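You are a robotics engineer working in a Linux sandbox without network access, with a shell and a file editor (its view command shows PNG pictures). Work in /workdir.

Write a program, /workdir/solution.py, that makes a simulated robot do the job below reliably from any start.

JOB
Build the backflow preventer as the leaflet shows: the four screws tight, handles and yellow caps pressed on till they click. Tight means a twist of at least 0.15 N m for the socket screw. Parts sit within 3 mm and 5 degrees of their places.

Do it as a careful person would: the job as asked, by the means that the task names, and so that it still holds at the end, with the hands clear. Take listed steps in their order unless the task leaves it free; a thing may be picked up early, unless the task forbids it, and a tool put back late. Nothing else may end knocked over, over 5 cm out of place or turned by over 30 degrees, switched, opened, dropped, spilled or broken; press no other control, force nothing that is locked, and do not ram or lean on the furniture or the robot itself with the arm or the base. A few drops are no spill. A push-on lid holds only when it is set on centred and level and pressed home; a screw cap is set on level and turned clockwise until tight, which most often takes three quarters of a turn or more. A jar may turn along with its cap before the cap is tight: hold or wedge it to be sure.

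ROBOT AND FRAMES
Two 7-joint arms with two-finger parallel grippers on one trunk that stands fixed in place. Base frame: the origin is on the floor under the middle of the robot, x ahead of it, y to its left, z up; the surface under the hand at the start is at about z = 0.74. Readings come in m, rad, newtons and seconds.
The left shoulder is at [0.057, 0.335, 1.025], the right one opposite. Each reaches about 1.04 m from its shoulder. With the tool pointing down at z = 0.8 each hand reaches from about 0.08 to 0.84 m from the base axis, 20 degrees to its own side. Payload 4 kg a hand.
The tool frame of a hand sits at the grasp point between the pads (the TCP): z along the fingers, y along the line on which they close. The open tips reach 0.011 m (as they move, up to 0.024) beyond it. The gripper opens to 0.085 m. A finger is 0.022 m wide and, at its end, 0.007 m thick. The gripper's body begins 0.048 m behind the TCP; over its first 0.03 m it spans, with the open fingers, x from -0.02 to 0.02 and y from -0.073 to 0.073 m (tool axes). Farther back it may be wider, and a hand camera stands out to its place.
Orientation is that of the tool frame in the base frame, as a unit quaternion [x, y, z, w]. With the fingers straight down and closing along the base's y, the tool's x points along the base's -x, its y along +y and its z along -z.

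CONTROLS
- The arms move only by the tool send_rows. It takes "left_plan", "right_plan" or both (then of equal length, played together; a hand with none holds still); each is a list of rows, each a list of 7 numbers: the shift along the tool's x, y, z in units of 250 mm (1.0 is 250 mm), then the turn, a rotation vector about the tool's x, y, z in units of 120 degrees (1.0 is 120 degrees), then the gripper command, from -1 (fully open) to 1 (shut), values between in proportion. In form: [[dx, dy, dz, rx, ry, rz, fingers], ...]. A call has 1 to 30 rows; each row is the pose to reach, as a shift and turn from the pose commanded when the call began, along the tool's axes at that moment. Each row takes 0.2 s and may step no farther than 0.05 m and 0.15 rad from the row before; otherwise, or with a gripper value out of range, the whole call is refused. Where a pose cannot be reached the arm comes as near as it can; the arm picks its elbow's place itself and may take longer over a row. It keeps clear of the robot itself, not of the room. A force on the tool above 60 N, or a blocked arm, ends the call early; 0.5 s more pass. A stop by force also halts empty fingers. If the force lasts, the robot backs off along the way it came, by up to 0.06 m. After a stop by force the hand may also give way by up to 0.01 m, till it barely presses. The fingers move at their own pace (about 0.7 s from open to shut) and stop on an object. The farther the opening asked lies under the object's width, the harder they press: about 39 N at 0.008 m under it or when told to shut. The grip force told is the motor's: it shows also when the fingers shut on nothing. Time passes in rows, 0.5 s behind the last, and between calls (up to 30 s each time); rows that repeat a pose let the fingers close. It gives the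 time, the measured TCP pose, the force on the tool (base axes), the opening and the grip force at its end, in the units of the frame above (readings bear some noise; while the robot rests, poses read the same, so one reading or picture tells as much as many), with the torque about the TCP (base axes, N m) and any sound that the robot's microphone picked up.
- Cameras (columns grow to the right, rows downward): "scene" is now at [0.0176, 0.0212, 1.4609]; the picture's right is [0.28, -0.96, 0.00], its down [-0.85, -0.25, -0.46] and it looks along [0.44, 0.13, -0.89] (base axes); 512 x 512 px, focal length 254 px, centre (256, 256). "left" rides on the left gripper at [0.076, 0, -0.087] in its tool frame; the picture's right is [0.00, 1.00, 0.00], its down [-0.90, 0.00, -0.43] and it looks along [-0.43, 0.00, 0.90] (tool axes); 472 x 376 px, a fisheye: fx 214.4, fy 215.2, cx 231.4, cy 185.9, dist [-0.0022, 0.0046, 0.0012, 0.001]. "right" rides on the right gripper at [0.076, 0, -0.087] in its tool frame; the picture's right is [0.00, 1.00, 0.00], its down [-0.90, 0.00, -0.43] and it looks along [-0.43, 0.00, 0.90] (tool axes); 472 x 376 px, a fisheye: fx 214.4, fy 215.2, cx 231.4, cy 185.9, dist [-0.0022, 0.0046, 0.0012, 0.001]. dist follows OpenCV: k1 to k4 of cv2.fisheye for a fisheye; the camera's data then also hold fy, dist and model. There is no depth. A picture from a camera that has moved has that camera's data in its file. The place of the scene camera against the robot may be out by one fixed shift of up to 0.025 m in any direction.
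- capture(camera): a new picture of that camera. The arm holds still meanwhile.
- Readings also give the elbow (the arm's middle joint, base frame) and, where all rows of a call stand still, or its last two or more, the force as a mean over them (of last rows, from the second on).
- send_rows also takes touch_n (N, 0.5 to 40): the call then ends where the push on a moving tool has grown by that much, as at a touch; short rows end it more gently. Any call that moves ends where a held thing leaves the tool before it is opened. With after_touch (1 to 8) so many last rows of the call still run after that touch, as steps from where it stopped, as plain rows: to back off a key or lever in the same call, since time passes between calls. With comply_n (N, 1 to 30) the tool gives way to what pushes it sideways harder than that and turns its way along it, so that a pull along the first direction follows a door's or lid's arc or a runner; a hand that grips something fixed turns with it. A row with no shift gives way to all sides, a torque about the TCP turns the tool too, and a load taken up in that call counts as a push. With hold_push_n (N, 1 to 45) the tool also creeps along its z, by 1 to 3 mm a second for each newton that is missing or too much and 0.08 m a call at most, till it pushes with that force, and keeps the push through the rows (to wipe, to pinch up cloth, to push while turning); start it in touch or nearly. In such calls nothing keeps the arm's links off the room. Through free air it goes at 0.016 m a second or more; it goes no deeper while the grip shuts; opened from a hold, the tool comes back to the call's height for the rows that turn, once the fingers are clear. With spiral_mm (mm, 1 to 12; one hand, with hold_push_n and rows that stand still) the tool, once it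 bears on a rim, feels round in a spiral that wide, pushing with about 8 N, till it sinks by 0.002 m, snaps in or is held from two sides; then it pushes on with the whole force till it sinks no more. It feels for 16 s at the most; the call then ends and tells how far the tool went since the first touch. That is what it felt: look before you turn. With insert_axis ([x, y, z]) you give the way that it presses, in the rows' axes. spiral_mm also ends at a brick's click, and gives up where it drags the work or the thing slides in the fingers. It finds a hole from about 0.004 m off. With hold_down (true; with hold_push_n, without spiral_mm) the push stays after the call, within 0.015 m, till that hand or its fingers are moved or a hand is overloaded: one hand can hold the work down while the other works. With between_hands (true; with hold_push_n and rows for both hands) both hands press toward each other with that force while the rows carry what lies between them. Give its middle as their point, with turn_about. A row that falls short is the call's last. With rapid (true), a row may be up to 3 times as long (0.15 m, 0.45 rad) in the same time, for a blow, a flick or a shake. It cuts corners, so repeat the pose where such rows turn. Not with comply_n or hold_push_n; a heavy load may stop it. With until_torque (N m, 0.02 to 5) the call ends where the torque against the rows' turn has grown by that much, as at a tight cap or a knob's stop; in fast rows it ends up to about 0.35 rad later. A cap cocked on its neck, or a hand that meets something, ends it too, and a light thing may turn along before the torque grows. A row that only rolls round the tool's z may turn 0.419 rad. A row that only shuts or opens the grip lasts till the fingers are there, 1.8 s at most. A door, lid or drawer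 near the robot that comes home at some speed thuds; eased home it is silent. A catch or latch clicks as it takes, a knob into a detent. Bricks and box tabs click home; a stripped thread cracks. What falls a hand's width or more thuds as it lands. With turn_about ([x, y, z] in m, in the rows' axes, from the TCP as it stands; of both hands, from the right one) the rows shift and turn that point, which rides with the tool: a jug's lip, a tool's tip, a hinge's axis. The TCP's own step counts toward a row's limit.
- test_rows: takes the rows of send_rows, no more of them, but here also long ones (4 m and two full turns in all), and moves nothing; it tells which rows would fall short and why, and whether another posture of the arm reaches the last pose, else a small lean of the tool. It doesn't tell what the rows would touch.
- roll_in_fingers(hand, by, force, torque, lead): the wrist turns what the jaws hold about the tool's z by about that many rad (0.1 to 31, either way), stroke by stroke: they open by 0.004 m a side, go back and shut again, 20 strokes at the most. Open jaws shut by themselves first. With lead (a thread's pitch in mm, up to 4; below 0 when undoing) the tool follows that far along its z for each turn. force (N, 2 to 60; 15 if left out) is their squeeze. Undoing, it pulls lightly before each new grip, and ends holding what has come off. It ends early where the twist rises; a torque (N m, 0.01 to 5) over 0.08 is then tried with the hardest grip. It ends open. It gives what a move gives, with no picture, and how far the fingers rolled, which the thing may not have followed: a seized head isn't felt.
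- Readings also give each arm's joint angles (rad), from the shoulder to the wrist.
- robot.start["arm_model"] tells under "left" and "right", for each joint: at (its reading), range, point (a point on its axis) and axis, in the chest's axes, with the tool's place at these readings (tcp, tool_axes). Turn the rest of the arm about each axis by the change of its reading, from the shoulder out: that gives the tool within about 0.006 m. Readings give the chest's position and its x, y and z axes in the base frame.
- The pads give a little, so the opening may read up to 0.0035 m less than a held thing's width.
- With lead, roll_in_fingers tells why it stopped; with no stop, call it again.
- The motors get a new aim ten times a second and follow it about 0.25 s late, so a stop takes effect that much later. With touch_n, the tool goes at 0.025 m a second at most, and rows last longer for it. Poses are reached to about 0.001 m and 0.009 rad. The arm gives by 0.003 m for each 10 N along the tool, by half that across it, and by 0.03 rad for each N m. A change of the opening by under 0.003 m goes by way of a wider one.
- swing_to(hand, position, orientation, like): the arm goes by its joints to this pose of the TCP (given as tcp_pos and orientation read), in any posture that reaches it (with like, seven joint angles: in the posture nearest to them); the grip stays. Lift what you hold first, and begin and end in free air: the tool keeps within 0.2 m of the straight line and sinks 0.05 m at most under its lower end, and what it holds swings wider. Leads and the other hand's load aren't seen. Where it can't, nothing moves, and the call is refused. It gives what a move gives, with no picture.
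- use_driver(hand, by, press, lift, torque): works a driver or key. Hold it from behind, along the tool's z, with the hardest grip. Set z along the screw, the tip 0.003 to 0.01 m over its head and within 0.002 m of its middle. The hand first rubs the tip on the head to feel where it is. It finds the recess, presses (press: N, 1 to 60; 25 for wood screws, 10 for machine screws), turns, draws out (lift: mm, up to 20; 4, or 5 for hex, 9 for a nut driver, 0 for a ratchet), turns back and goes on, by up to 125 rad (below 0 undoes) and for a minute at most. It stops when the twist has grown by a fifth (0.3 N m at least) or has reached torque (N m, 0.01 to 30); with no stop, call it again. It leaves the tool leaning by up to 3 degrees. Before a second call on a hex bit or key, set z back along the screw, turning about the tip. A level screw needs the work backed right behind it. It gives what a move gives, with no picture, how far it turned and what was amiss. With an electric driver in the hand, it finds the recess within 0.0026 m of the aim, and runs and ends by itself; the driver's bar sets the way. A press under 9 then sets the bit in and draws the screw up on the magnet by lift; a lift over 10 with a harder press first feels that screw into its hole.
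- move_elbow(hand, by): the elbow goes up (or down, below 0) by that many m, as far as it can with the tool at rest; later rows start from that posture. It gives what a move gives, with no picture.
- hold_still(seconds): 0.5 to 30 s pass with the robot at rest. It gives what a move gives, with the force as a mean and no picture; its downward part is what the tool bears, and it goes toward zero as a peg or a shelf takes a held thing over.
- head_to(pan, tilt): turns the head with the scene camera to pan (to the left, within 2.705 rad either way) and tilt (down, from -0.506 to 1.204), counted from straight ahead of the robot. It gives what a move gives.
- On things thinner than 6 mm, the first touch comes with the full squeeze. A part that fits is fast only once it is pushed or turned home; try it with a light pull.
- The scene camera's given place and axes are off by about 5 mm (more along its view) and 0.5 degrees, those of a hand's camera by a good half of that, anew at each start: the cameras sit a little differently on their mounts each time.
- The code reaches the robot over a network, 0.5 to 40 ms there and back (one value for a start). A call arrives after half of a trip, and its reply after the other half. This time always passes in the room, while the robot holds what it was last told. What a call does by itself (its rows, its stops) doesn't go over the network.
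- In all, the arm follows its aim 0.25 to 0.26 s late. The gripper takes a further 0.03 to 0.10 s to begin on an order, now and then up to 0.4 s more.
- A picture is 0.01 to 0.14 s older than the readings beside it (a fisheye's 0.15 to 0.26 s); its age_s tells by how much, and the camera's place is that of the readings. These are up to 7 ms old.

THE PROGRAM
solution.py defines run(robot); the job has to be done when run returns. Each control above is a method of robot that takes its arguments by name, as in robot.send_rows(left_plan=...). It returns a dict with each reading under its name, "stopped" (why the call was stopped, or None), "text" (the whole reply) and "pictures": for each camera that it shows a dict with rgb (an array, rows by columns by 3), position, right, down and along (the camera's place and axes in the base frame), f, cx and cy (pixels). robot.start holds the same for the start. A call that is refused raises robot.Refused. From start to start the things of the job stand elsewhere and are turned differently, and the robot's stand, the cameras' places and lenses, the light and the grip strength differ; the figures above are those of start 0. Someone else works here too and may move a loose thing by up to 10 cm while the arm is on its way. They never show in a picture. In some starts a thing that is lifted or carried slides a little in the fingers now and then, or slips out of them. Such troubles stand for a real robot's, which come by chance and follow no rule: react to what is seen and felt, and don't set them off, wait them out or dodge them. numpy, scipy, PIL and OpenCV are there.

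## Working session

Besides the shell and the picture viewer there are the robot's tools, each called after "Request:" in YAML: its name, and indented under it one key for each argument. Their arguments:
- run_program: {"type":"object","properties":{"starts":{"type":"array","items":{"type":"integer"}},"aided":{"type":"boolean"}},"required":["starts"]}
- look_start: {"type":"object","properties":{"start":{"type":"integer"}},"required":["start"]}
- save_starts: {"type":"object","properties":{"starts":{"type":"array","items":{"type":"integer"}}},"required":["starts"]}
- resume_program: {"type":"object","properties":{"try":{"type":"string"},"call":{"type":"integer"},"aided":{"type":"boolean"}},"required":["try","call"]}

Start 0 reads:
time: 0.0
left_tcp_pos: [0.5311, 0.2744, 1.0126]
left_orientation: [-0.001, 1.0, 0.0, 0.0]
left_ft_force: [0.0, -0.7, 0.4]
left_ft_torque: [0.0, -0.02, 0.02]
left_finger_gap: 0.0853
left_grip_force: 0.1
left_joint angles: [-0.541, 0.754, -1.302, 1.401, 0.723, 1.513, 2.423]
left_elbow: [0.2983, 0.4878, 1.3344]
right_tcp_pos: [0.4515, -0.0863, 1.0506]
right_orientation: [-0.001, 1.0, 0.001, 0.001]
right_ft_force: [0.5, 0.0, -0.2]
right_ft_torque: [0.02, -0.04, 0.02]
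right_finger_gap: 0.0855
right_grip_force: 0.1
right_joint angles: [0.305, 0.398, -0.377, 1.375, 0.145, 1.395, 2.461]
right_elbow: [0.2141, -0.2871, 1.4159]
chest position: [-0.0002, 0.0002, 1.0246]
chest axes: [[1.0, 0.0004, 0.0], [-0.0004, 1.0, 0.0], [0.0, 0.0, 1.0]]
head pan, tilt: [0.281, 1.094]
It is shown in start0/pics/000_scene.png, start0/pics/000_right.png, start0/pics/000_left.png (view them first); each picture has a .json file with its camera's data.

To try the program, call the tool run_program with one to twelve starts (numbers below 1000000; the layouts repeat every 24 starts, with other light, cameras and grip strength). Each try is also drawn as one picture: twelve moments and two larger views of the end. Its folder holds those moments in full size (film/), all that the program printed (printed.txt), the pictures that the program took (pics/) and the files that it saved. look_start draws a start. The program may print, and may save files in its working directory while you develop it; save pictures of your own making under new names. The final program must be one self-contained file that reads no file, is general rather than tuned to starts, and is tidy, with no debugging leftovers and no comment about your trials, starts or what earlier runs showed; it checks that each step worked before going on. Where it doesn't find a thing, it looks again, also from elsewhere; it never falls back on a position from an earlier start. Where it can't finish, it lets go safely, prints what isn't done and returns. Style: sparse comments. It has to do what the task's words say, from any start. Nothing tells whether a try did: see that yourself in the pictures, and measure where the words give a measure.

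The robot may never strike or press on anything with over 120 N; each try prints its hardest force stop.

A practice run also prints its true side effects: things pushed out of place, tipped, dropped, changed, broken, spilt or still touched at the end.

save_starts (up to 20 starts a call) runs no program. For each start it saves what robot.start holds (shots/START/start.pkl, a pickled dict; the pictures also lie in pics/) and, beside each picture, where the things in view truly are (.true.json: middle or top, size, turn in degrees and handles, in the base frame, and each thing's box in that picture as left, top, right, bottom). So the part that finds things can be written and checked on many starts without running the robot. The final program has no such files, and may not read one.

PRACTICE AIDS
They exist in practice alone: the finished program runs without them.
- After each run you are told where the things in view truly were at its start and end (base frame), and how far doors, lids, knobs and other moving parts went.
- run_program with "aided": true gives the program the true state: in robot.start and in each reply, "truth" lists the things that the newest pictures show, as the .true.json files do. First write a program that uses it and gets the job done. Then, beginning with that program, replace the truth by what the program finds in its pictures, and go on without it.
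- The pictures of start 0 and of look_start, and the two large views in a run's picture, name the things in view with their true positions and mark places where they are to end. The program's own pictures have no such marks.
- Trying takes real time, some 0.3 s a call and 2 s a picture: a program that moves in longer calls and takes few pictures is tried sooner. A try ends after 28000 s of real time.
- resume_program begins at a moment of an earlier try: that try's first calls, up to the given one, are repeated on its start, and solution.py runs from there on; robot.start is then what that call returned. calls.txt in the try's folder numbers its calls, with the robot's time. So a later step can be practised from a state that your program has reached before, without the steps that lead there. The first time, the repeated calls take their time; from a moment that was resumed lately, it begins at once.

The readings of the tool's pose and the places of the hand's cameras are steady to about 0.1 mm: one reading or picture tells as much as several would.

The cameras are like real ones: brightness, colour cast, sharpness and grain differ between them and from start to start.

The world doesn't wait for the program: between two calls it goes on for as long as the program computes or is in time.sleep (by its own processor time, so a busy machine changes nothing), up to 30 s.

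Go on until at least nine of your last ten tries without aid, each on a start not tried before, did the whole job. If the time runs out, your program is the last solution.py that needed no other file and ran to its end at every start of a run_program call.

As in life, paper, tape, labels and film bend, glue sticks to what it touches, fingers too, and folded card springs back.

```bash
cd /workdir; ls -laR . | head -50; cat start0/pics/*.json; nproc; free -g; python3 -c "import numpy, scipy, cv2, PIL; print(numpy.__version__, scipy.__version__, cv2.__version__)"
```

```text
.:
total 16
drwxr-xr-x  4 agent agent 4096 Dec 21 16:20 .
drwxr-xr-x 22 root  root  4096 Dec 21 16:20 ..
drwxr-xr-x  2 agent agent 4096 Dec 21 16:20 pics
drwxr-xr-x  3 agent agent 4096 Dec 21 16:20 start0

./pics:
total 8
drwxr-xr-x 2 agent agent 4096 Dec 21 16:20 .
drwxr-xr-x 4 agent agent 4096 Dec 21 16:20 ..

./start0:
total 12
drwxr-xr-x 3 agent agent 4096 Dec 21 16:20 .
drwxr-xr-x 4 agent agent 4096 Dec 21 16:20 ..
drwxr-xr-x 2 agent agent 4096 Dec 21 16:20 pics

./start0/pics:
total 976
drwxr-xr-x 2 agent agent   4096 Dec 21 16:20 .
drwxr-xr-x 3 agent agent   4096 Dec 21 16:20 ..
-rw-r--r-- 1 agent agent    272 Jan  1  1970 000_left.json
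-rw-r--r-- 1 agent agent 287317 Jan  1  1970 000_left.png
-rw-r--r-- 1 agent agent    272 Jan  1  1970 000_right.json
-rw-r--r-- 1 agent agent 278367 Jan  1  1970 000_right.png
-rw-r--r-- 1 agent agent    197 Jan  1  1970 000_scene.json
-rw-r--r-- 1 agent agent 407681 Jan  1  1970 000_scene.png
{"position": [0.4553, 0.2748, 1.0994], "right": [-0.0001, 1.0, -0.0008], "down": [0.9028, 0.0005, 0.4301], "along": [0.4301, -0.0007, -0.9028], "f": 214.4, "cx": 231.4, "cy": 185.9, "fy": 215.2, "dist": [-0.0022, 0.0046, 0.0012, 0.001], "model": "fisheye", "age_s": 0.154}{"position": [0.3747, -0.0873, 1.1373], "right": [-0.0001, 1.0, 0.0006], "down": [0.9026, -0.0002, 0.4306], "along": [0.4306, 0.0006, -0.9026], "f": 214.4, "cx": 231.4, "cy": 185.9, "fy": 215.2, "dist": [-0.0022, 0.0046, 0.0012, 0.001], "model": "fisheye", "age_s": 0.183}{"position": [0.0176, 0.0212, 1.4609], "right": [0.2775, -0.9607, 0.0], "down": [-0.8536, -0.2466, -0.459], "along": [0.4409, 0.1274, -0.8885], "f": 253.8, "cx": 256.0, "cy": 256.0, "age_s": 0.042}2
               total        used        free      shared  buff/cache   available
Mem:               3           0           3           0           0           3
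Swap:              0           0           0
2.3.5 1.16.1 4.12.0
```

View /workdir/start0/pics/000_scene.png

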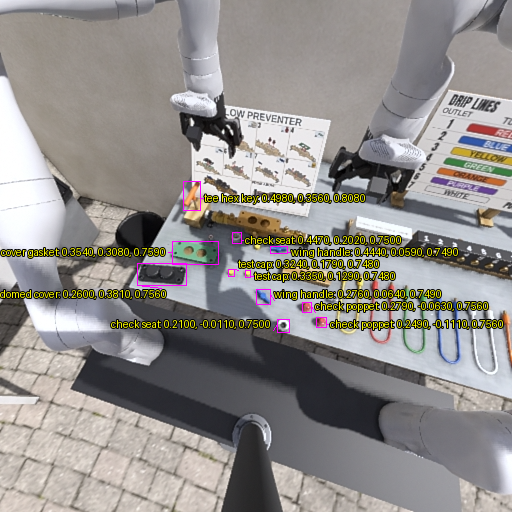

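View /workdir/start0/pics/000_right.png

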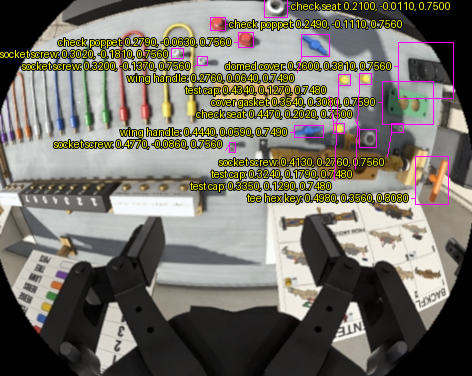

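View /workdir/start0/pics/000_left.png

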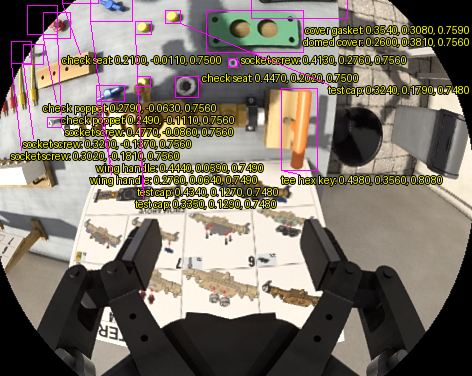

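Request:
save_starts:
  starts: [0,1,2,3,4,5,6,7,8,9,10,11]

```text
shots/0: start.pkl, pics/000_scene.true.json, pics/000_right.true.json, pics/000_left.true.json
shots/1: start.pkl, pics/000_scene.true.json, pics/000_right.true.json, pics/000_left.true.json
shots/2: start.pkl, pics/000_scene.true.json, pics/000_right.true.json, pics/000_left.true.json
shots/3: start.pkl, pics/000_scene.true.json, pics/000_right.true.json, pics/000_left.true.json
shots/4: start.pkl, pics/000_scene.true.json, pics/000_right.true.json, pics/000_left.true.json
shots/5: start.pkl, pics/000_scene.true.json, pics/000_right.true.json, pics/000_left.true.json
shots/6: start.pkl, pics/000_scene.true.json, pics/000_right.true.json, pics/000_left.true.json
shots/7: start.pkl, pics/000_scene.true.json, pics/000_right.true.json, pics/000_left.true.json
shots/8: start.pkl, pics/000_scene.true.json, pics/000_right.true.json, pics/000_left.true.json
shots/9: start.pkl, pics/000_scene.true.json, pics/000_right.true.json, pics/000_left.true.json
shots/10: start.pkl, pics/000_scene.true.json, pics/000_right.true.json, pics/000_left.true.json
shots/11: start.pkl, pics/000_scene.true.json, pics/000_right.true.json, pics/000_left.true.json
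```

```bash
cd /workdir; ls shots/0 shots/0/pics; cat shots/0/pics/000_scene.true.json; echo; cat shots/0/pics/000_left.true.json; echo; python3 -c "
import pickle
s=pickle.load(open('shots/0/start.pkl','rb'))
for k,v in s.items():
    if k=='pictures':
        for c,p in v.items(): print(c,{a:(b.shape if hasattr(b,'shape') and b.ndim>1 else b) for a,b in p.items()})
    else: print(k,':',v)
"
```

```text
shots/0:
pics
start.pkl

shots/0/pics:
000_left.json
000_left.png
000_left.true.json
000_right.json
000_right.png
000_right.true.json
000_scene.json
000_scene.png
000_scene.true.json
{"time_s": 0.0, "things": [{"name": "check seat", "centre": [0.21, -0.011, 0.75], "size": [0.031, 0.031, 0.02], "yaw": -173.0, "tilt": 0, "foot_top_z": [0.74, 0.76], "box": [277, 319, 289, 332]}, {"name": "check poppet", "centre": [0.279, -0.063, 0.756], "size": [0.026, 0.026, 0.032], "yaw": -110.0, "tilt": 0, "foot_top_z": [0.74, 0.772], "box": [302, 302, 311, 312]}, {"name": "check seat", "centre": [0.447, 0.202, 0.75], "size": [0.031, 0.031, 0.02], "yaw": -72.0, "tilt": 0, "foot_top_z": [0.74, 0.76], "box": [232, 232, 241, 243]}, {"name": "check poppet", "centre": [0.249, -0.111, 0.756], "size": [0.026, 0.026, 0.032], "yaw": 81.0, "tilt": 0, "foot_top_z": [0.74, 0.772], "box": [316, 317, 326, 327]}, {"name": "cover gasket", "centre": [0.354, 0.308, 0.759], "size": [0.138, 0.056, 0.003], "yaw": -86.0, "tilt": 0, "foot_top_z": [0.758, 0.761], "box": [172, 241, 218, 264]}, {"name": "domed cover", "centre": [0.26, 0.381, 0.756], "size": [0.138, 0.056, 0.032], "yaw": 101.0, "tilt": 0, "foot_top_z": [0.74, 0.772], "box": [137, 263, 186, 285]}, {"name": "socket screw", "centre": [0.413, 0.276, 0.756], "size": [0.013, 0.013, 0.033], "yaw": 174.0, "tilt": 0, "foot_top_z": [0.74, 0.773]}, {"name":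 "socket screw", "centre": [0.477, -0.086, 0.756], "size": [0.013, 0.013, 0.033], "yaw": 16.0, "tilt": 0, "foot_top_z": [0.74, 0.773]}, {"name": "socket screw", "centre": [0.32, -0.137, 0.756], "size": [0.013, 0.013, 0.033], "yaw": -89.0, "tilt": 0, "foot_top_z": [0.74, 0.773]}, {"name": "socket screw", "centre": [0.302, -0.181, 0.756], "size": [0.013, 0.013, 0.033], "yaw": -85.0, "tilt": 0, "foot_top_z": [0.74, 0.773]}, {"name": "wing handle", "centre": [0.444, 0.059, 0.749], "size": [0.054, 0.018, 0.019], "yaw": -75.0, "tilt": 0, "foot_top_z": [0.74, 0.759], "box": [270, 246, 287, 253]}, {"name": "wing handle", "centre": [0.276, 0.064, 0.749], "size": [0.054, 0.018, 0.019], "yaw": 59.0, "tilt": 0, "foot_top_z": [0.74, 0.759], "box": [256, 289, 270, 304]}, {"name": "test cap", "centre": [0.434, 0.127, 0.748], "size": [0.016, 0.016, 0.016], "yaw": -11.0, "tilt": 0, "foot_top_z": [0.74, 0.756]}, {"name": "test cap", "centre": [0.324, 0.179, 0.748], "size": [0.016, 0.016, 0.016], "yaw": 58.0, "tilt": 0, "foot_top_z": [0.74, 0.756], "box": [228, 269, 234, 276]}, {"name": "test cap", "centre": [0.335, 0.129, 0.748], "size": [0.016, 0.016, 0.016], "yaw": 53.0, "tilt": 0, "foot_top_z": [0.74, 0.756], "box": [245, 270, 250, 277]}, {"name": "tee hex key", "centre": [0.498, 0.356, 0.808], "size": [0.096, 0.016, 0.116], "yaw": -2.0, "tilt": 0, "foot_top_z": [0.75, 0.866], "box": [183, 181, 200, 210]}]}
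{"time_s": 0.0, "things": [{"name": "check seat", "centre": [0.21, -0.011, 0.75], "size": [0.031, 0.031, 0.02], "yaw": -173.0, "tilt": 0, "foot_top_z": [0.74, 0.76], "box": [62, -29, 98, 3]}, {"name": "check poppet", "centre": [0.279, -0.063, 0.756], "size": [0.026, 0.026, 0.032], "yaw": -110.0, "tilt": 0, "foot_top_z": [0.74, 0.772], "box": [43, 12, 70, 38]}, {"name": "check seat", "centre": [0.447, 0.202, 0.75], "size": [0.031, 0.031, 0.02], "yaw": -72.0, "tilt": 0, "foot_top_z": [0.74, 0.76], "box": [175, 76, 198, 97]}, {"name": "check poppet", "centre": [0.249, -0.111, 0.756], "size": [0.026, 0.026, 0.032], "yaw": 81.0, "tilt": 0, "foot_top_z": [0.74, 0.772], "box": [27, 5, 57, 34]}, {"name": "cover gasket", "centre": [0.354, 0.308, 0.759], "size": [0.138, 0.056, 0.003], "yaw": -86.0, "tilt": 0, "foot_top_z": [0.758, 0.761], "box": [206, 10, 303, 52]}, {"name": "domed cover", "centre": [0.26, 0.381, 0.756], "size": [0.138, 0.056, 0.032], "yaw": 101.0, "tilt": 0, "foot_top_z": [0.74, 0.772], "box": [251, -38, 347, 18]}, {"name": "socket screw", "centre": [0.413, 0.276, 0.756], "size": [0.013, 0.013, 0.033], "yaw": 174.0, "tilt": 0, "foot_top_z": [0.74, 0.773], "box": [228, 58, 237, 67]}, {"name": "socket screw", "centre": [0.477, -0.086, 0.756], "size": [0.013, 0.013, 0.033], "yaw": 16.0, "tilt": 0, "foot_top_z": [0.74, 0.773], "box": [47, 117, 61, 127]}, {"name": "socket screw", "centre": [0.32, -0.137, 0.756], "size": [0.013, 0.013, 0.033], "yaw": -89.0, "tilt": 0, "foot_top_z": [0.74, 0.773], "box": [23, 44, 43, 64]}, {"name": "socket screw", "centre": [0.302, -0.181, 0.756], "size": [0.013, 0.013, 0.033], "yaw": -85.0, "tilt": 0, "foot_top_z": [0.74, 0.773], "box": [11, 41, 31, 63]}, {"name": "wing handle", "centre": [0.444, 0.059, 0.749], "size": [0.054, 0.018, 0.019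], "yaw": -75.0, "tilt": 0, "foot_top_z": [0.74, 0.759], "box": [96, 85, 124, 101]}, {"name": "wing handle", "centre": [0.276, 0.064, 0.749], "size": [0.054, 0.018, 0.019], "yaw": 59.0, "tilt": 0, "foot_top_z": [0.74, 0.759], "box": [90, -10, 132, 21]}, {"name": "test cap", "centre": [0.434, 0.127, 0.748], "size": [0.016, 0.016, 0.016], "yaw": -11.0, "tilt": 0, "foot_top_z": [0.74, 0.756], "box": [137, 76, 150, 86]}, {"name": "test cap", "centre": [0.324, 0.179, 0.748], "size": [0.016, 0.016, 0.016], "yaw": 58.0, "tilt": 0, "foot_top_z": [0.74, 0.756], "box": [165, 10, 180, 23]}, {"name": "test cap", "centre": [0.335, 0.129, 0.748], "size": [0.016, 0.016, 0.016], "yaw": 53.0, "tilt": 0, "foot_top_z": [0.74, 0.756], "box": [135, 21, 151, 34]}, {"name": "tee hex key", "centre": [0.498, 0.356, 0.808], "size": [0.096, 0.016, 0.116], "yaw": -2.0, "tilt": 0, "foot_top_z": [0.75, 0.866], "box": [281, 88, 317, 170]}]}
stopped : None
text : time: 0.0
left_tcp_pos: [0.5311, 0.2744, 1.0126]
left_orientation: [-0.001, 1.0, 0.0, 0.0]
left_ft_force: [0.0, -0.7, 0.4]
left_ft_torque: [0.0, -0.02, 0.02]
left_finger_gap: 0.0853
left_grip_force: 0.1
left_joint angles: [-0.541, 0.754, -1.302, 1.401, 0.723, 1.513, 2.423]
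left_elbow: [0.2983, 0.4878, 1.3344]
right_tcp_pos: [0.4515, -0.0863, 1.0506]
right_orientation: [-0.001, 1.0, 0.001, 0.001]
right_ft_force: [0.5, 0.0, -0.2]
right_ft_torque: [0.02, -0.04, 0.02]
right_finger_gap: 0.0855
right_grip_force: 0.1
right_joint angles: [0.305, 0.398, -0.377, 1.375, 0.145, 1.395, 2.461]
right_elbow: [0.2141, -0.2871, 1.4159]
chest position: [-0.0002, 0.0002, 1.0246]
chest axes: [[1.0, 0.0004, 0.0], [-0.0004, 1.0, 0.0], [0.0, 0.0, 1.0]]
head pan, tilt: [0.281, 1.094]
time : 0.0
left_tcp_pos : [0.5311, 0.2744, 1.0126]
left_orientation : [-0.001, 1.0, 0.0, 0.0]
left_ft_force : [0.0, -0.7, 0.4]
left_ft_torque : [0.0, -0.02, 0.02]
left_finger_gap : 0.0853
left_grip_force : 0.1
left_joint angles : [-0.541, 0.754, -1.302, 1.401, 0.723, 1.513, 2.423]
left_elbow : [0.2983, 0.4878, 1.3344]
right_tcp_pos : [0.4515, -0.0863, 1.0506]
right_orientation : [-0.001, 1.0, 0.001, 0.001]
right_ft_force : [0.5, 0.0, -0.2]
right_ft_torque : [0.02, -0.04, 0.02]
right_finger_gap : 0.0855
right_grip_force : 0.1
right_joint angles : [0.305, 0.398, -0.377, 1.375, 0.145, 1.395, 2.461]
right_elbow : [0.2141, -0.2871, 1.4159]
chest position : [-0.0002, 0.0002, 1.0246]
chest axes : [[1.0, 0.0004, 0.0], [-0.0004, 1.0, 0.0], [0.0, 0.0, 1.0]]
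head pan, tilt : [0.281, 1.094]
scene {'position': array([0.0176, 0.0212, 1.4609]), 'right': array([ 0.2775, -0.9607,  0.    ]), 'down': array([-0.8536, -0.2466, -0.459 ]), 'along': array([ 0.4409,  0.1274, -0.8885]), 'f': 253.8, 'cx': 256.0, 'cy': 256.0, 'age_s': 0.042, 'rgb': (512, 512, 3)}
right {'position': array([ 0.3747, -0.0873,  1.1373]), 'right': array([-1.e-04,  1.e+00,  6.e-04]), 'down': array([ 9.026e-01, -2.000e-04,  4.306e-01]), 'along': array([ 4.306e-01,  6.000e-04, -9.026e-01]), 'f': 214.4, 'cx': 231.4, 'cy': 185.9, 'fy': 215.2, 'dist': array([-0.0022,  0.0046,  0.0012,  0.001 ]), 'model': 'fisheye', 'age_s': 0.183, 'rgb': (376, 472, 3)}
left {'position': array([0.4553, 0.2748, 1.0994]), 'right': array([-1.e-04,  1.e+00, -8.e-04]), 'down': array([9.028e-01, 5.000e-04, 4.301e-01]), 'along': array([ 4.301e-01, -7.000e-04, -9.028e-01]), 'f': 214.4, 'cx': 231.4, 'cy': 185.9, 'fy': 215.2, 'dist': array([-0.0022,  0.0046,  0.0012,  0.001 ]), 'model': 'fisheye', 'age_s': 0.154, 'rgb': (376, 472, 3)}
arm_model : {'left': {'at': [-0.54105, 0.75381, -1.30149, 1.4015, 0.72204, 1.51337, 2.42287], 'range': [[-3.05433, 3.05433], [-2.19911, 2.19911], [-3.05433, 3.05433], [0.03491, 2.53073], [-3.05433, 3.05433], [-2.04204, 2.04204], [-3.05433, 3.05433]], 'point': [[0.06, 0.33, -0.1284], [0.0572, 0.3346, 0.0], [0.1774, 0.4142, 0.1534], [0.2978, 0.4846, 0.311], [0.4516, 0.344, 0.3034], [0.5312, 0.2743, 0.2974], [0.5312, 0.2741, 0.1299]], 'axis': [[0.0, 0.0, -1.0], [-0.5151, 0.8572, 0.0], [0.5867, 0.3525, 0.729], [0.4654, 0.59, -0.6598], [0.7521, -0.6566, -0.0567], [0.6577, 0.7533, 0.0001], [0.0006, -0.0004, -1.0]], 'slides': [False, False, False, False, False, False, False], 'tcp': [0.5313, 0.2741, -0.0122], 'tool_axes': [[-1.0, -0.001, -0.0006], [-0.001, 1.0, -0.0004], [0.0006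, -0.0004, -1.0]]}, 'right': {'at': [0.30578, 0.39724, -0.37769, 1.37497, 0.14504, 1.39522, 2.46109], 'range': [[-3.05433, 3.05433], [-2.19911, 2.19911], [-3.05433, 3.05433], [0.03491, 2.53073], [-3.05433, 3.05433], [-2.04204, 2.04204], [-3.05433, 3.05433]], 'point': [[0.06, -0.33, -0.1284], [0.0616, -0.3351, 0.0], [0.1411, -0.3167, 0.194], [0.2149, -0.2872, 0.3889], [0.3704, -0.1528, 0.3537], [0.4513, -0.0869, 0.3353], [0.4513, -0.0866, 0.1679]], 'axis': [[0.0, 0.0, 1.0], [-0.3011, 0.9536, 0.0], [-0.3689, -0.1165, -0.9222], [-0.6041, 0.784, 0.1426], [-0.7646, -0.6207, 0.1733], [-0.6302, 0.7764, 0.0003], [-0.0009, -0.0011, 1.0]], 'slides': [False, False, False, False, False, False, False], 'tcp': [0.4515, -0.0865, 0.0258], 'tool_axes': [[-1.0, -0.0013, -0.0009], [-0.0013, 1.0, 0.0011], [0.0009, 0.0011, -1.0]]}}
```

```bash
cd /workdir; mkdir -p v; python3 -c "
from PIL import Image
im=Image.open('shots/0/pics/000_scene.png')
im.crop((120,90,380,350)).resize((1300,1300),Image.LANCZOS).save('v/a.png')
im=Image.open('shots/0/pics/000_left.png')
im.rotate(180).resize((472*3,376*3),Image.LANCZOS).save('v/b.png')
im=Image.open('shots/0/pics/000_right.png')
im.rotate(180).resize((472*3,376*3),Image.LANCZOS).save('v/c.png')
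W=Image.new('RGB',(512*4,512*3))
for i in range(12):
    W.paste(Image.open(f'shots/{i}/pics/000_scene.png'),(i%4*512,i//4*512))
W.save('v/d.png')
"
```

```text
(no output)
```

View /workdir/v/a.png

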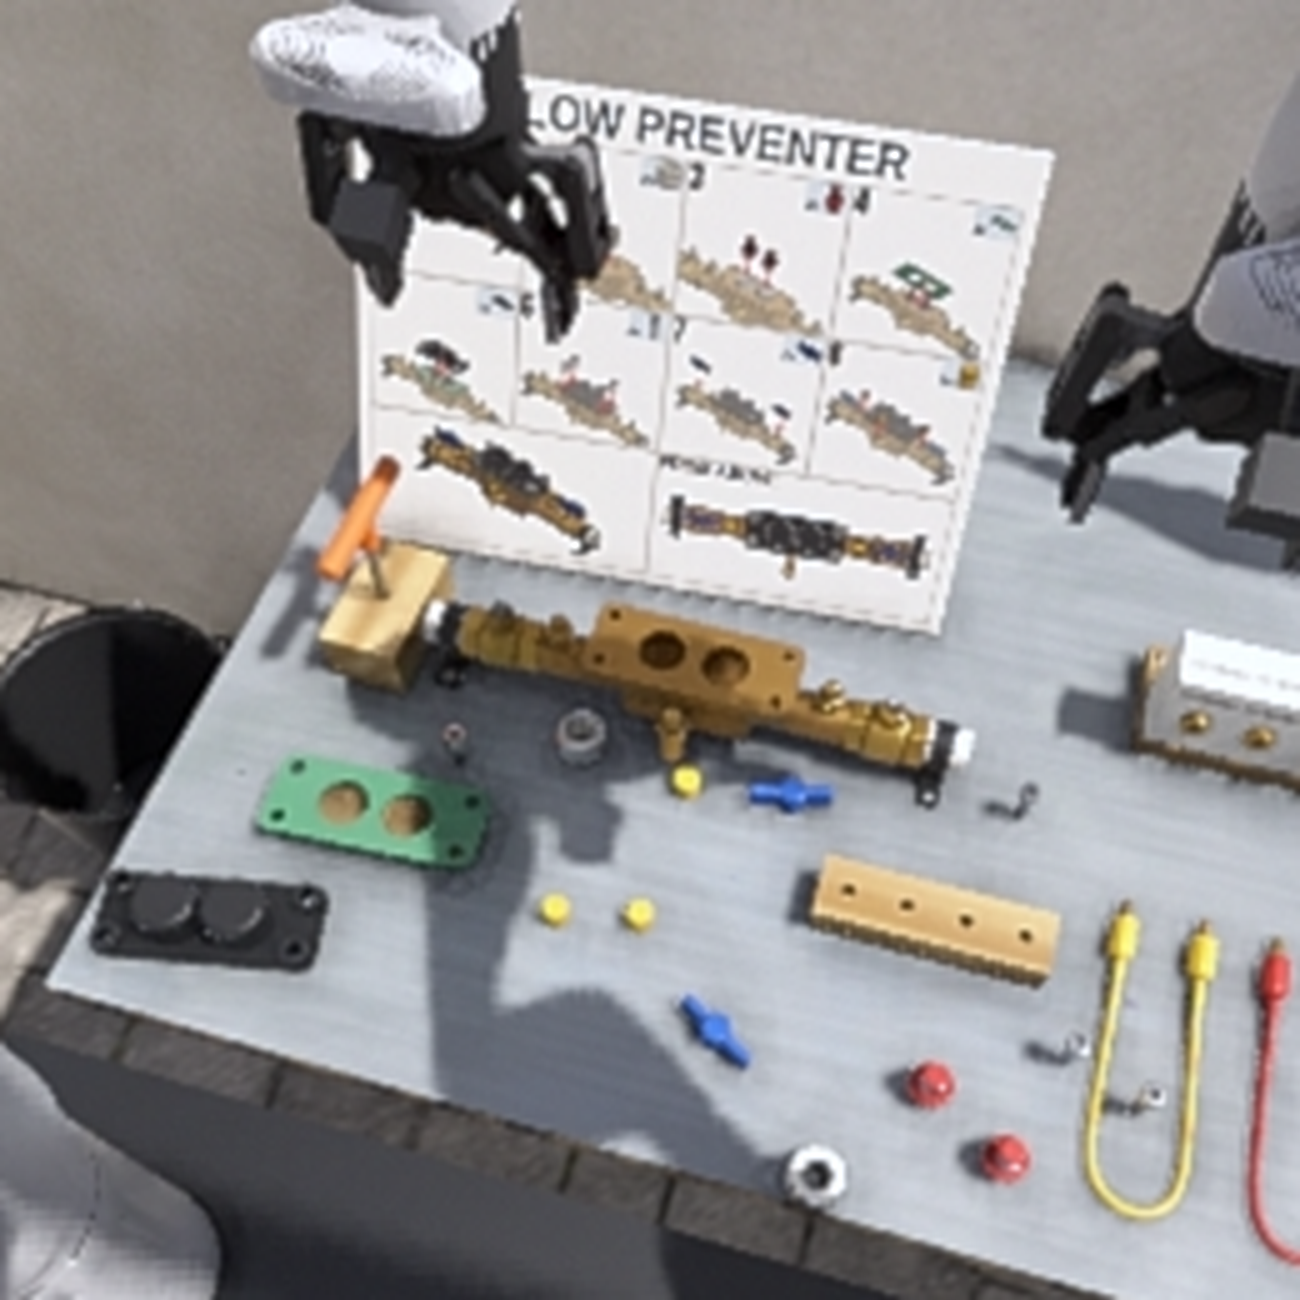

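View /workdir/v/b.png

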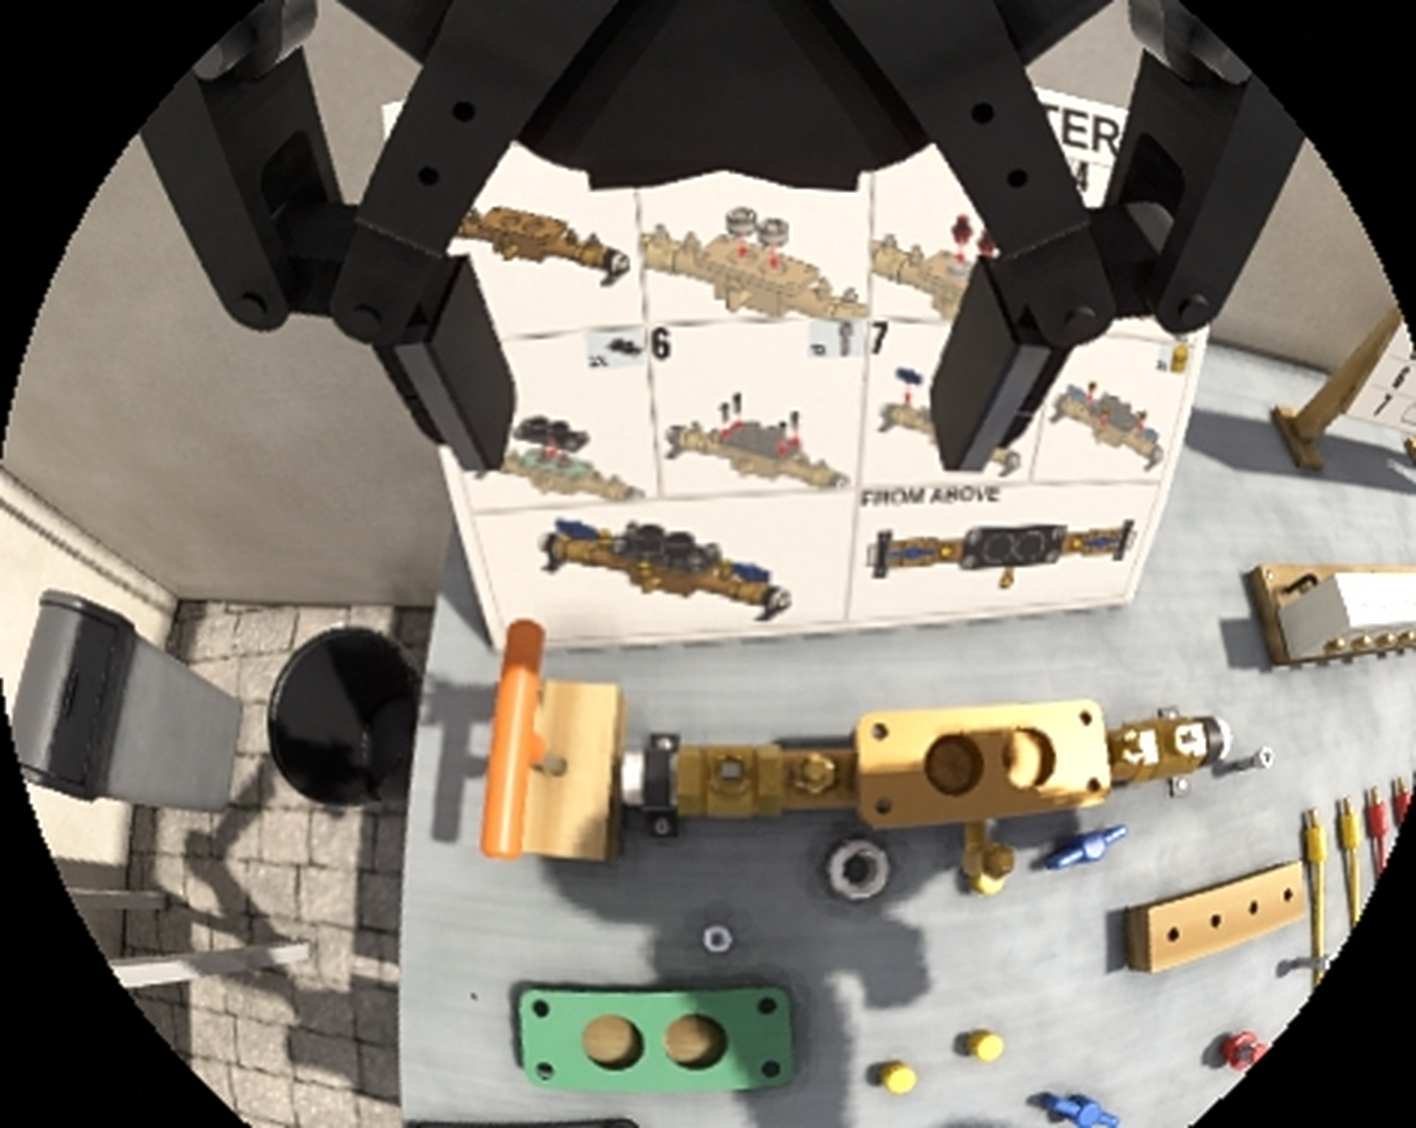

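View /workdir/v/d.png

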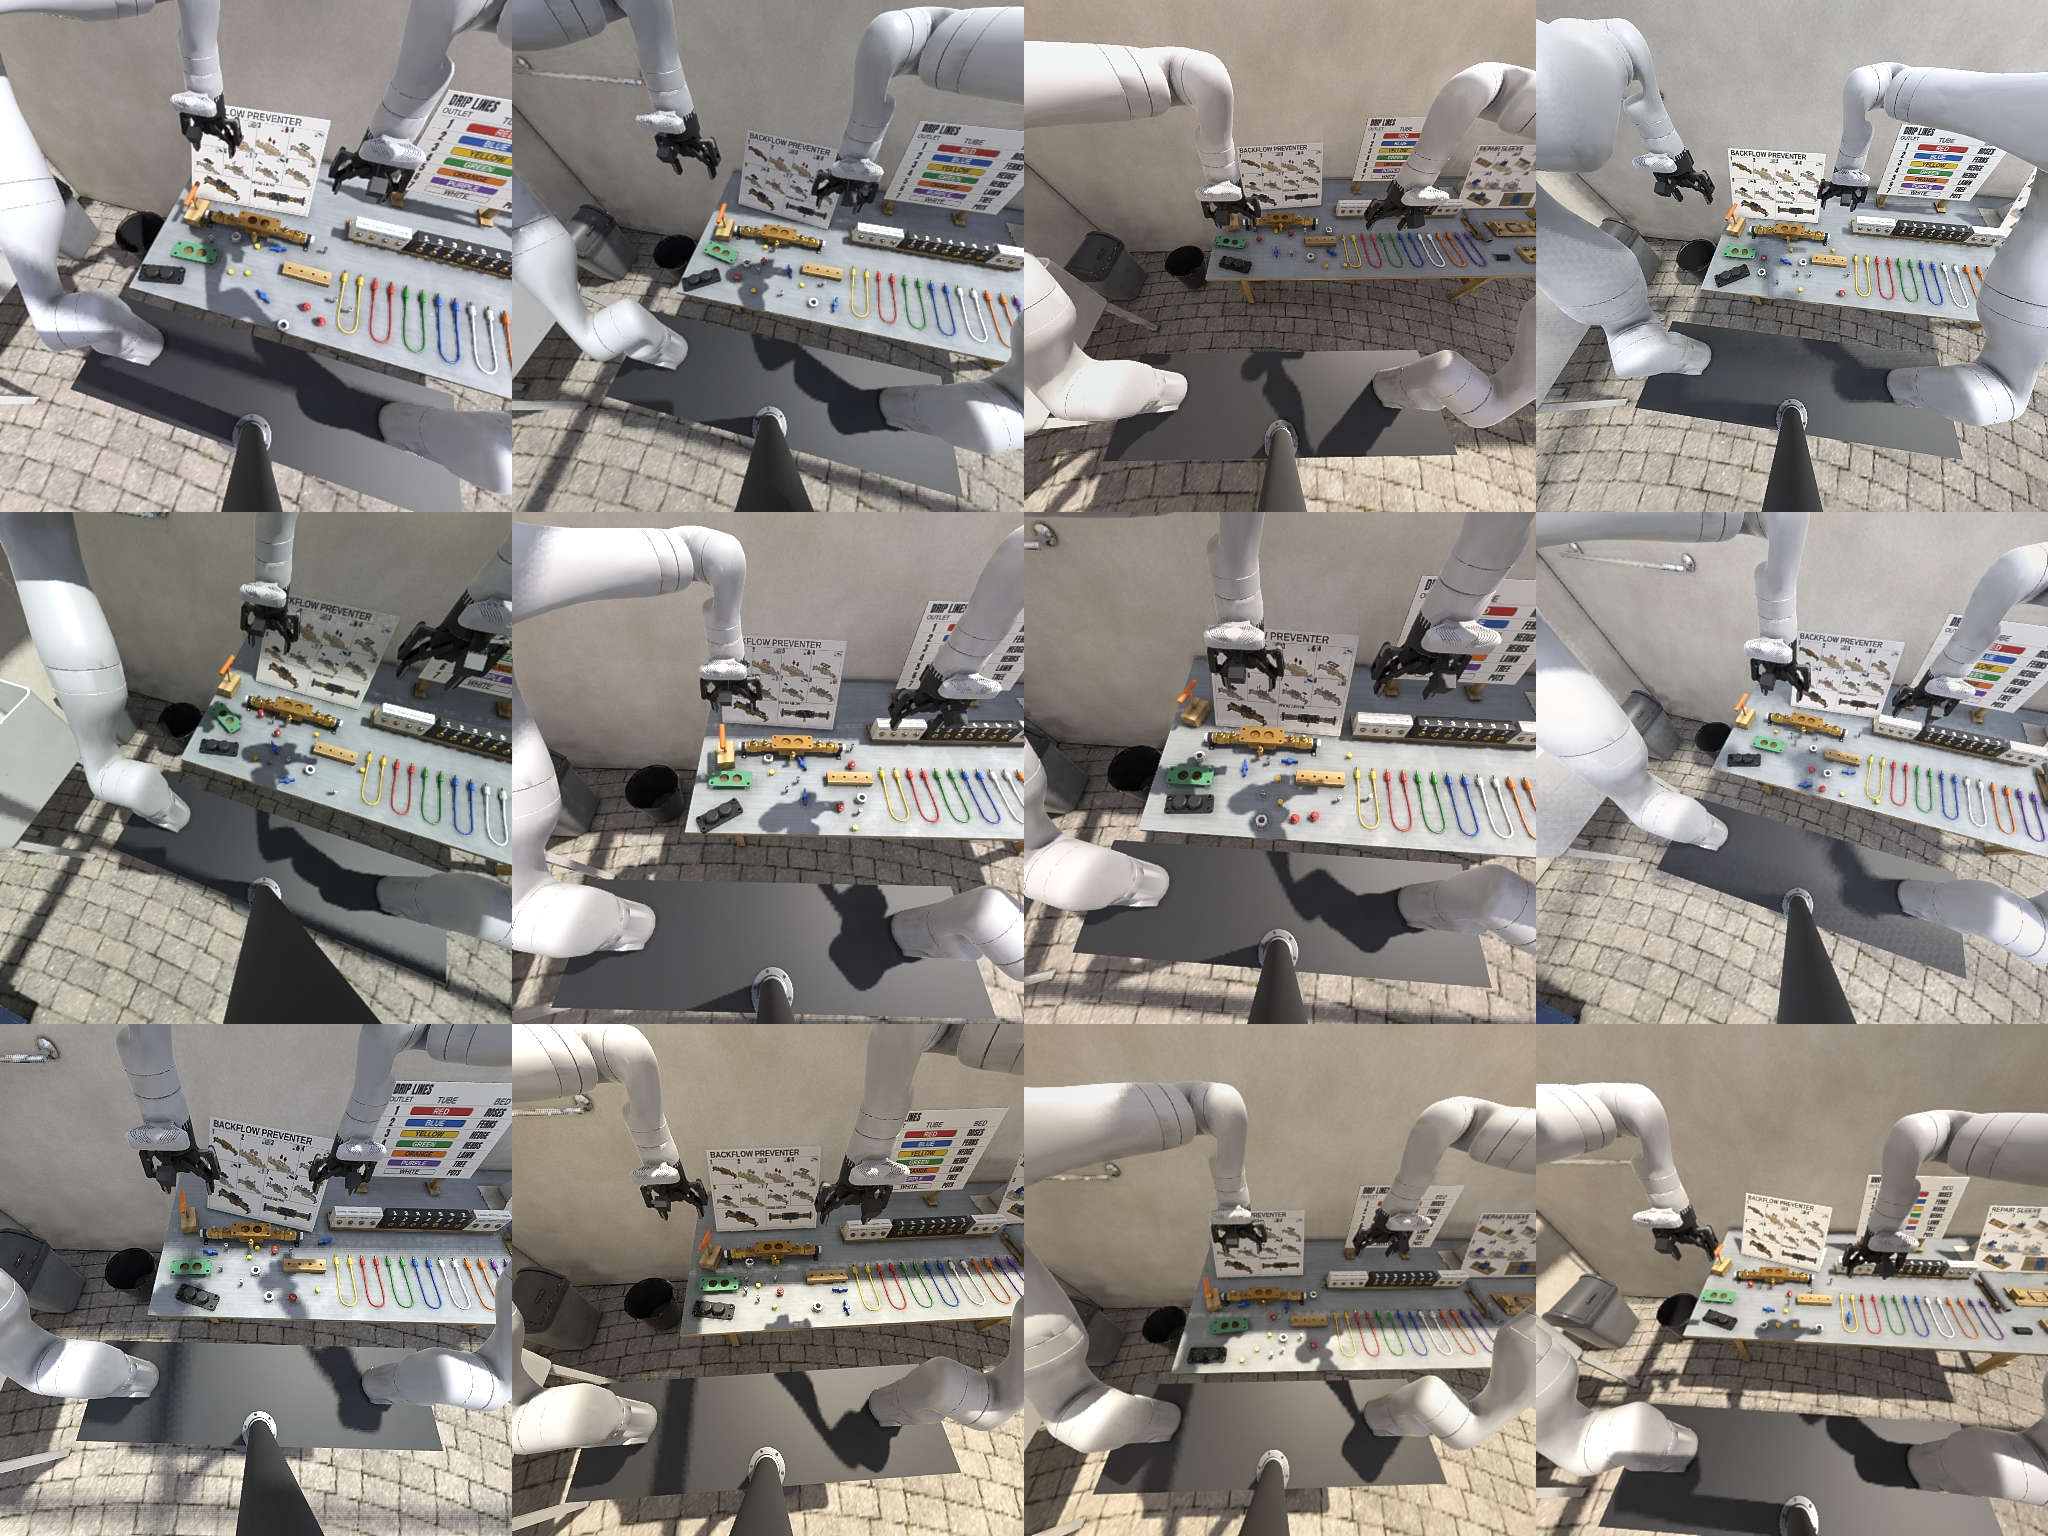

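Request:
save_starts:
  starts: [12,13,14,15,16,17,18,19,20,21,22,23]

```text
shots/12: start.pkl, pics/000_scene.true.json, pics/000_right.true.json, pics/000_left.true.json
shots/13: start.pkl, pics/000_scene.true.json, pics/000_right.true.json, pics/000_left.true.json
shots/14: start.pkl, pics/000_scene.true.json, pics/000_right.true.json, pics/000_left.true.json
shots/15: start.pkl, pics/000_scene.true.json, pics/000_right.true.json, pics/000_left.true.json
shots/16: start.pkl, pics/000_scene.true.json, pics/000_right.true.json, pics/000_left.true.json
shots/17: start.pkl, pics/000_scene.true.json, pics/000_right.true.json, pics/000_left.true.json
shots/18: start.pkl, pics/000_scene.true.json, pics/000_right.true.json, pics/000_left.true.json
shots/19: start.pkl, pics/000_scene.true.json, pics/000_right.true.json, pics/000_left.true.json
shots/20: start.pkl, pics/000_scene.true.json, pics/000_right.true.json, pics/000_left.true.json
shots/21: start.pkl, pics/000_scene.true.json, pics/000_right.true.json, pics/000_left.true.json
shots/22: start.pkl, pics/000_scene.true.json, pics/000_right.true.json, pics/000_left.true.json
shots/23: start.pkl, pics/000_scene.true.json, pics/000_right.true.json, pics/000_left.true.json
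```

```bash
cd /workdir; python3 -c "
import json,pickle,numpy as np
for i in range(24):
    s=pickle.load(open(f'shots/{i}/start.pkl','rb'))
    T={}
    for c in ['scene','left','right']:
        for t in json.load(open(f'shots/{i}/pics/000_{c}.true.json'))['things']:
            T[(t['name'],tuple(t['centre']))]=t
    print('---',i,s['left_tcp_pos'],s['right_tcp_pos'],s['head pan, tilt'],s['chest position'], len(T))
    by={}
    for (n,c),t in T.items(): by.setdefault(n,[]).append(t)
    for n in sorted(by): print('  ',n,[(t['centre'][0],t['centre'][1],t['centre'][2],t['yaw'])+((t['tilt'],) if t['tilt'] else ()) for t in by[n]], set(tuple(t['size']) for t in by[n]))
"
```

```text
--- 0 [0.5311, 0.2744, 1.0126] [0.4515, -0.0863, 1.0506] [0.281, 1.094] [-0.0002, 0.0002, 1.0246] 16
   check poppet [(0.279, -0.063, 0.756, -110.0), (0.249, -0.111, 0.756, 81.0)] {(0.026, 0.026, 0.032)}
   check seat [(0.21, -0.011, 0.75, -173.0), (0.447, 0.202, 0.75, -72.0)] {(0.031, 0.031, 0.02)}
   cover gasket [(0.354, 0.308, 0.759, -86.0)] {(0.138, 0.056, 0.003)}
   domed cover [(0.26, 0.381, 0.756, 101.0)] {(0.138, 0.056, 0.032)}
   socket screw [(0.413, 0.276, 0.756, 174.0), (0.477, -0.086, 0.756, 16.0), (0.32, -0.137, 0.756, -89.0), (0.302, -0.181, 0.756, -85.0)] {(0.013, 0.013, 0.033)}
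   tee hex key [(0.498, 0.356, 0.808, -2.0)] {(0.096, 0.016, 0.116)}
   test cap [(0.434, 0.127, 0.748, -11.0), (0.324, 0.179, 0.748, 58.0), (0.335, 0.129, 0.748, 53.0)] {(0.016, 0.016, 0.016)}
   wing handle [(0.444, 0.059, 0.749, -75.0), (0.276, 0.064, 0.749, 59.0)] {(0.054, 0.018, 0.019)}
--- 1 [0.4486, 0.3075, 1.1049] [0.4542, -0.0697, 1.0557] [0.215, 0.998] [-0.0, -0.0, 1.0249] 16
   check poppet [(0.428, 0.126, 0.756, 15.0), (0.341, 0.207, 0.756, -20.0)] {(0.026, 0.026, 0.032)}
   check seat [(0.407, 0.187, 0.75, 128.0), (0.303, -0.075, 0.75, -61.0)] {(0.031, 0.031, 0.02)}
   cover gasket [(0.432, 0.298, 0.759, -103.0)] {(0.138, 0.056, 0.003)}
   domed cover [(0.307, 0.333, 0.756, -58.0)] {(0.138, 0.056, 0.032)}
   screw block [(0.43, -0.095, 0.753, -90.0)] {(0.144, 0.04, 0.026)}
   socket screw [(0.38, -0.102, 0.756, -109.0), (0.312, 0.036, 0.756, -33.0), (0.38, 0.134, 0.756, 35.0)] {(0.013, 0.013, 0.033)}
   tee hex key [(0.539, 0.314, 0.808, 4.0)] {(0.096, 0.016, 0.116)}
   test cap [(0.304, 0.135, 0.748, 57.0), (0.362, -0.03, 0.748, -84.0), (0.496, 0.134, 0.748, -154.0)] {(0.016, 0.016, 0.016)}
   wing handle [(0.314, -0.15, 0.749, -9.0), (0.409, 0.022, 0.749, 21.0)] {(0.054, 0.018, 0.019)}
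--- 2 [0.4435, 0.121, 1.062] [0.445, -0.3122, 1.0442] [-0.012, 0.955] [0.0, 0.0001, 1.0249] 16
   check poppet [(0.647, 0.094, 0.756, -47.0), (0.682, -0.058, 0.756, 82.0)] {(0.026, 0.026, 0.032)}
   check seat [(0.544, -0.141, 0.75, 0.0), (0.7, -0.245, 0.75, -115.0)] {(0.031, 0.031, 0.02)}
   cover gasket [(0.63, 0.224, 0.759, -101.0)] {(0.138, 0.056, 0.003)}
   domed cover [(0.513, 0.191, 0.756, -106.0)] {(0.138, 0.056, 0.032)}Traceback (most recent call last):
  File "<string>", line 12, in <module>
    for n in sorted(by): print('  ',n,[(t['centre'][0],t['centre'][1],t['centre'][2],t['yaw'])+((t['tilt'],) if t['tilt'] else ()) for t in by[n]], set(tuple(t['size']) for t in by[n]))
                                                                                     ~^^^^^^^
KeyError: 'yaw'
```

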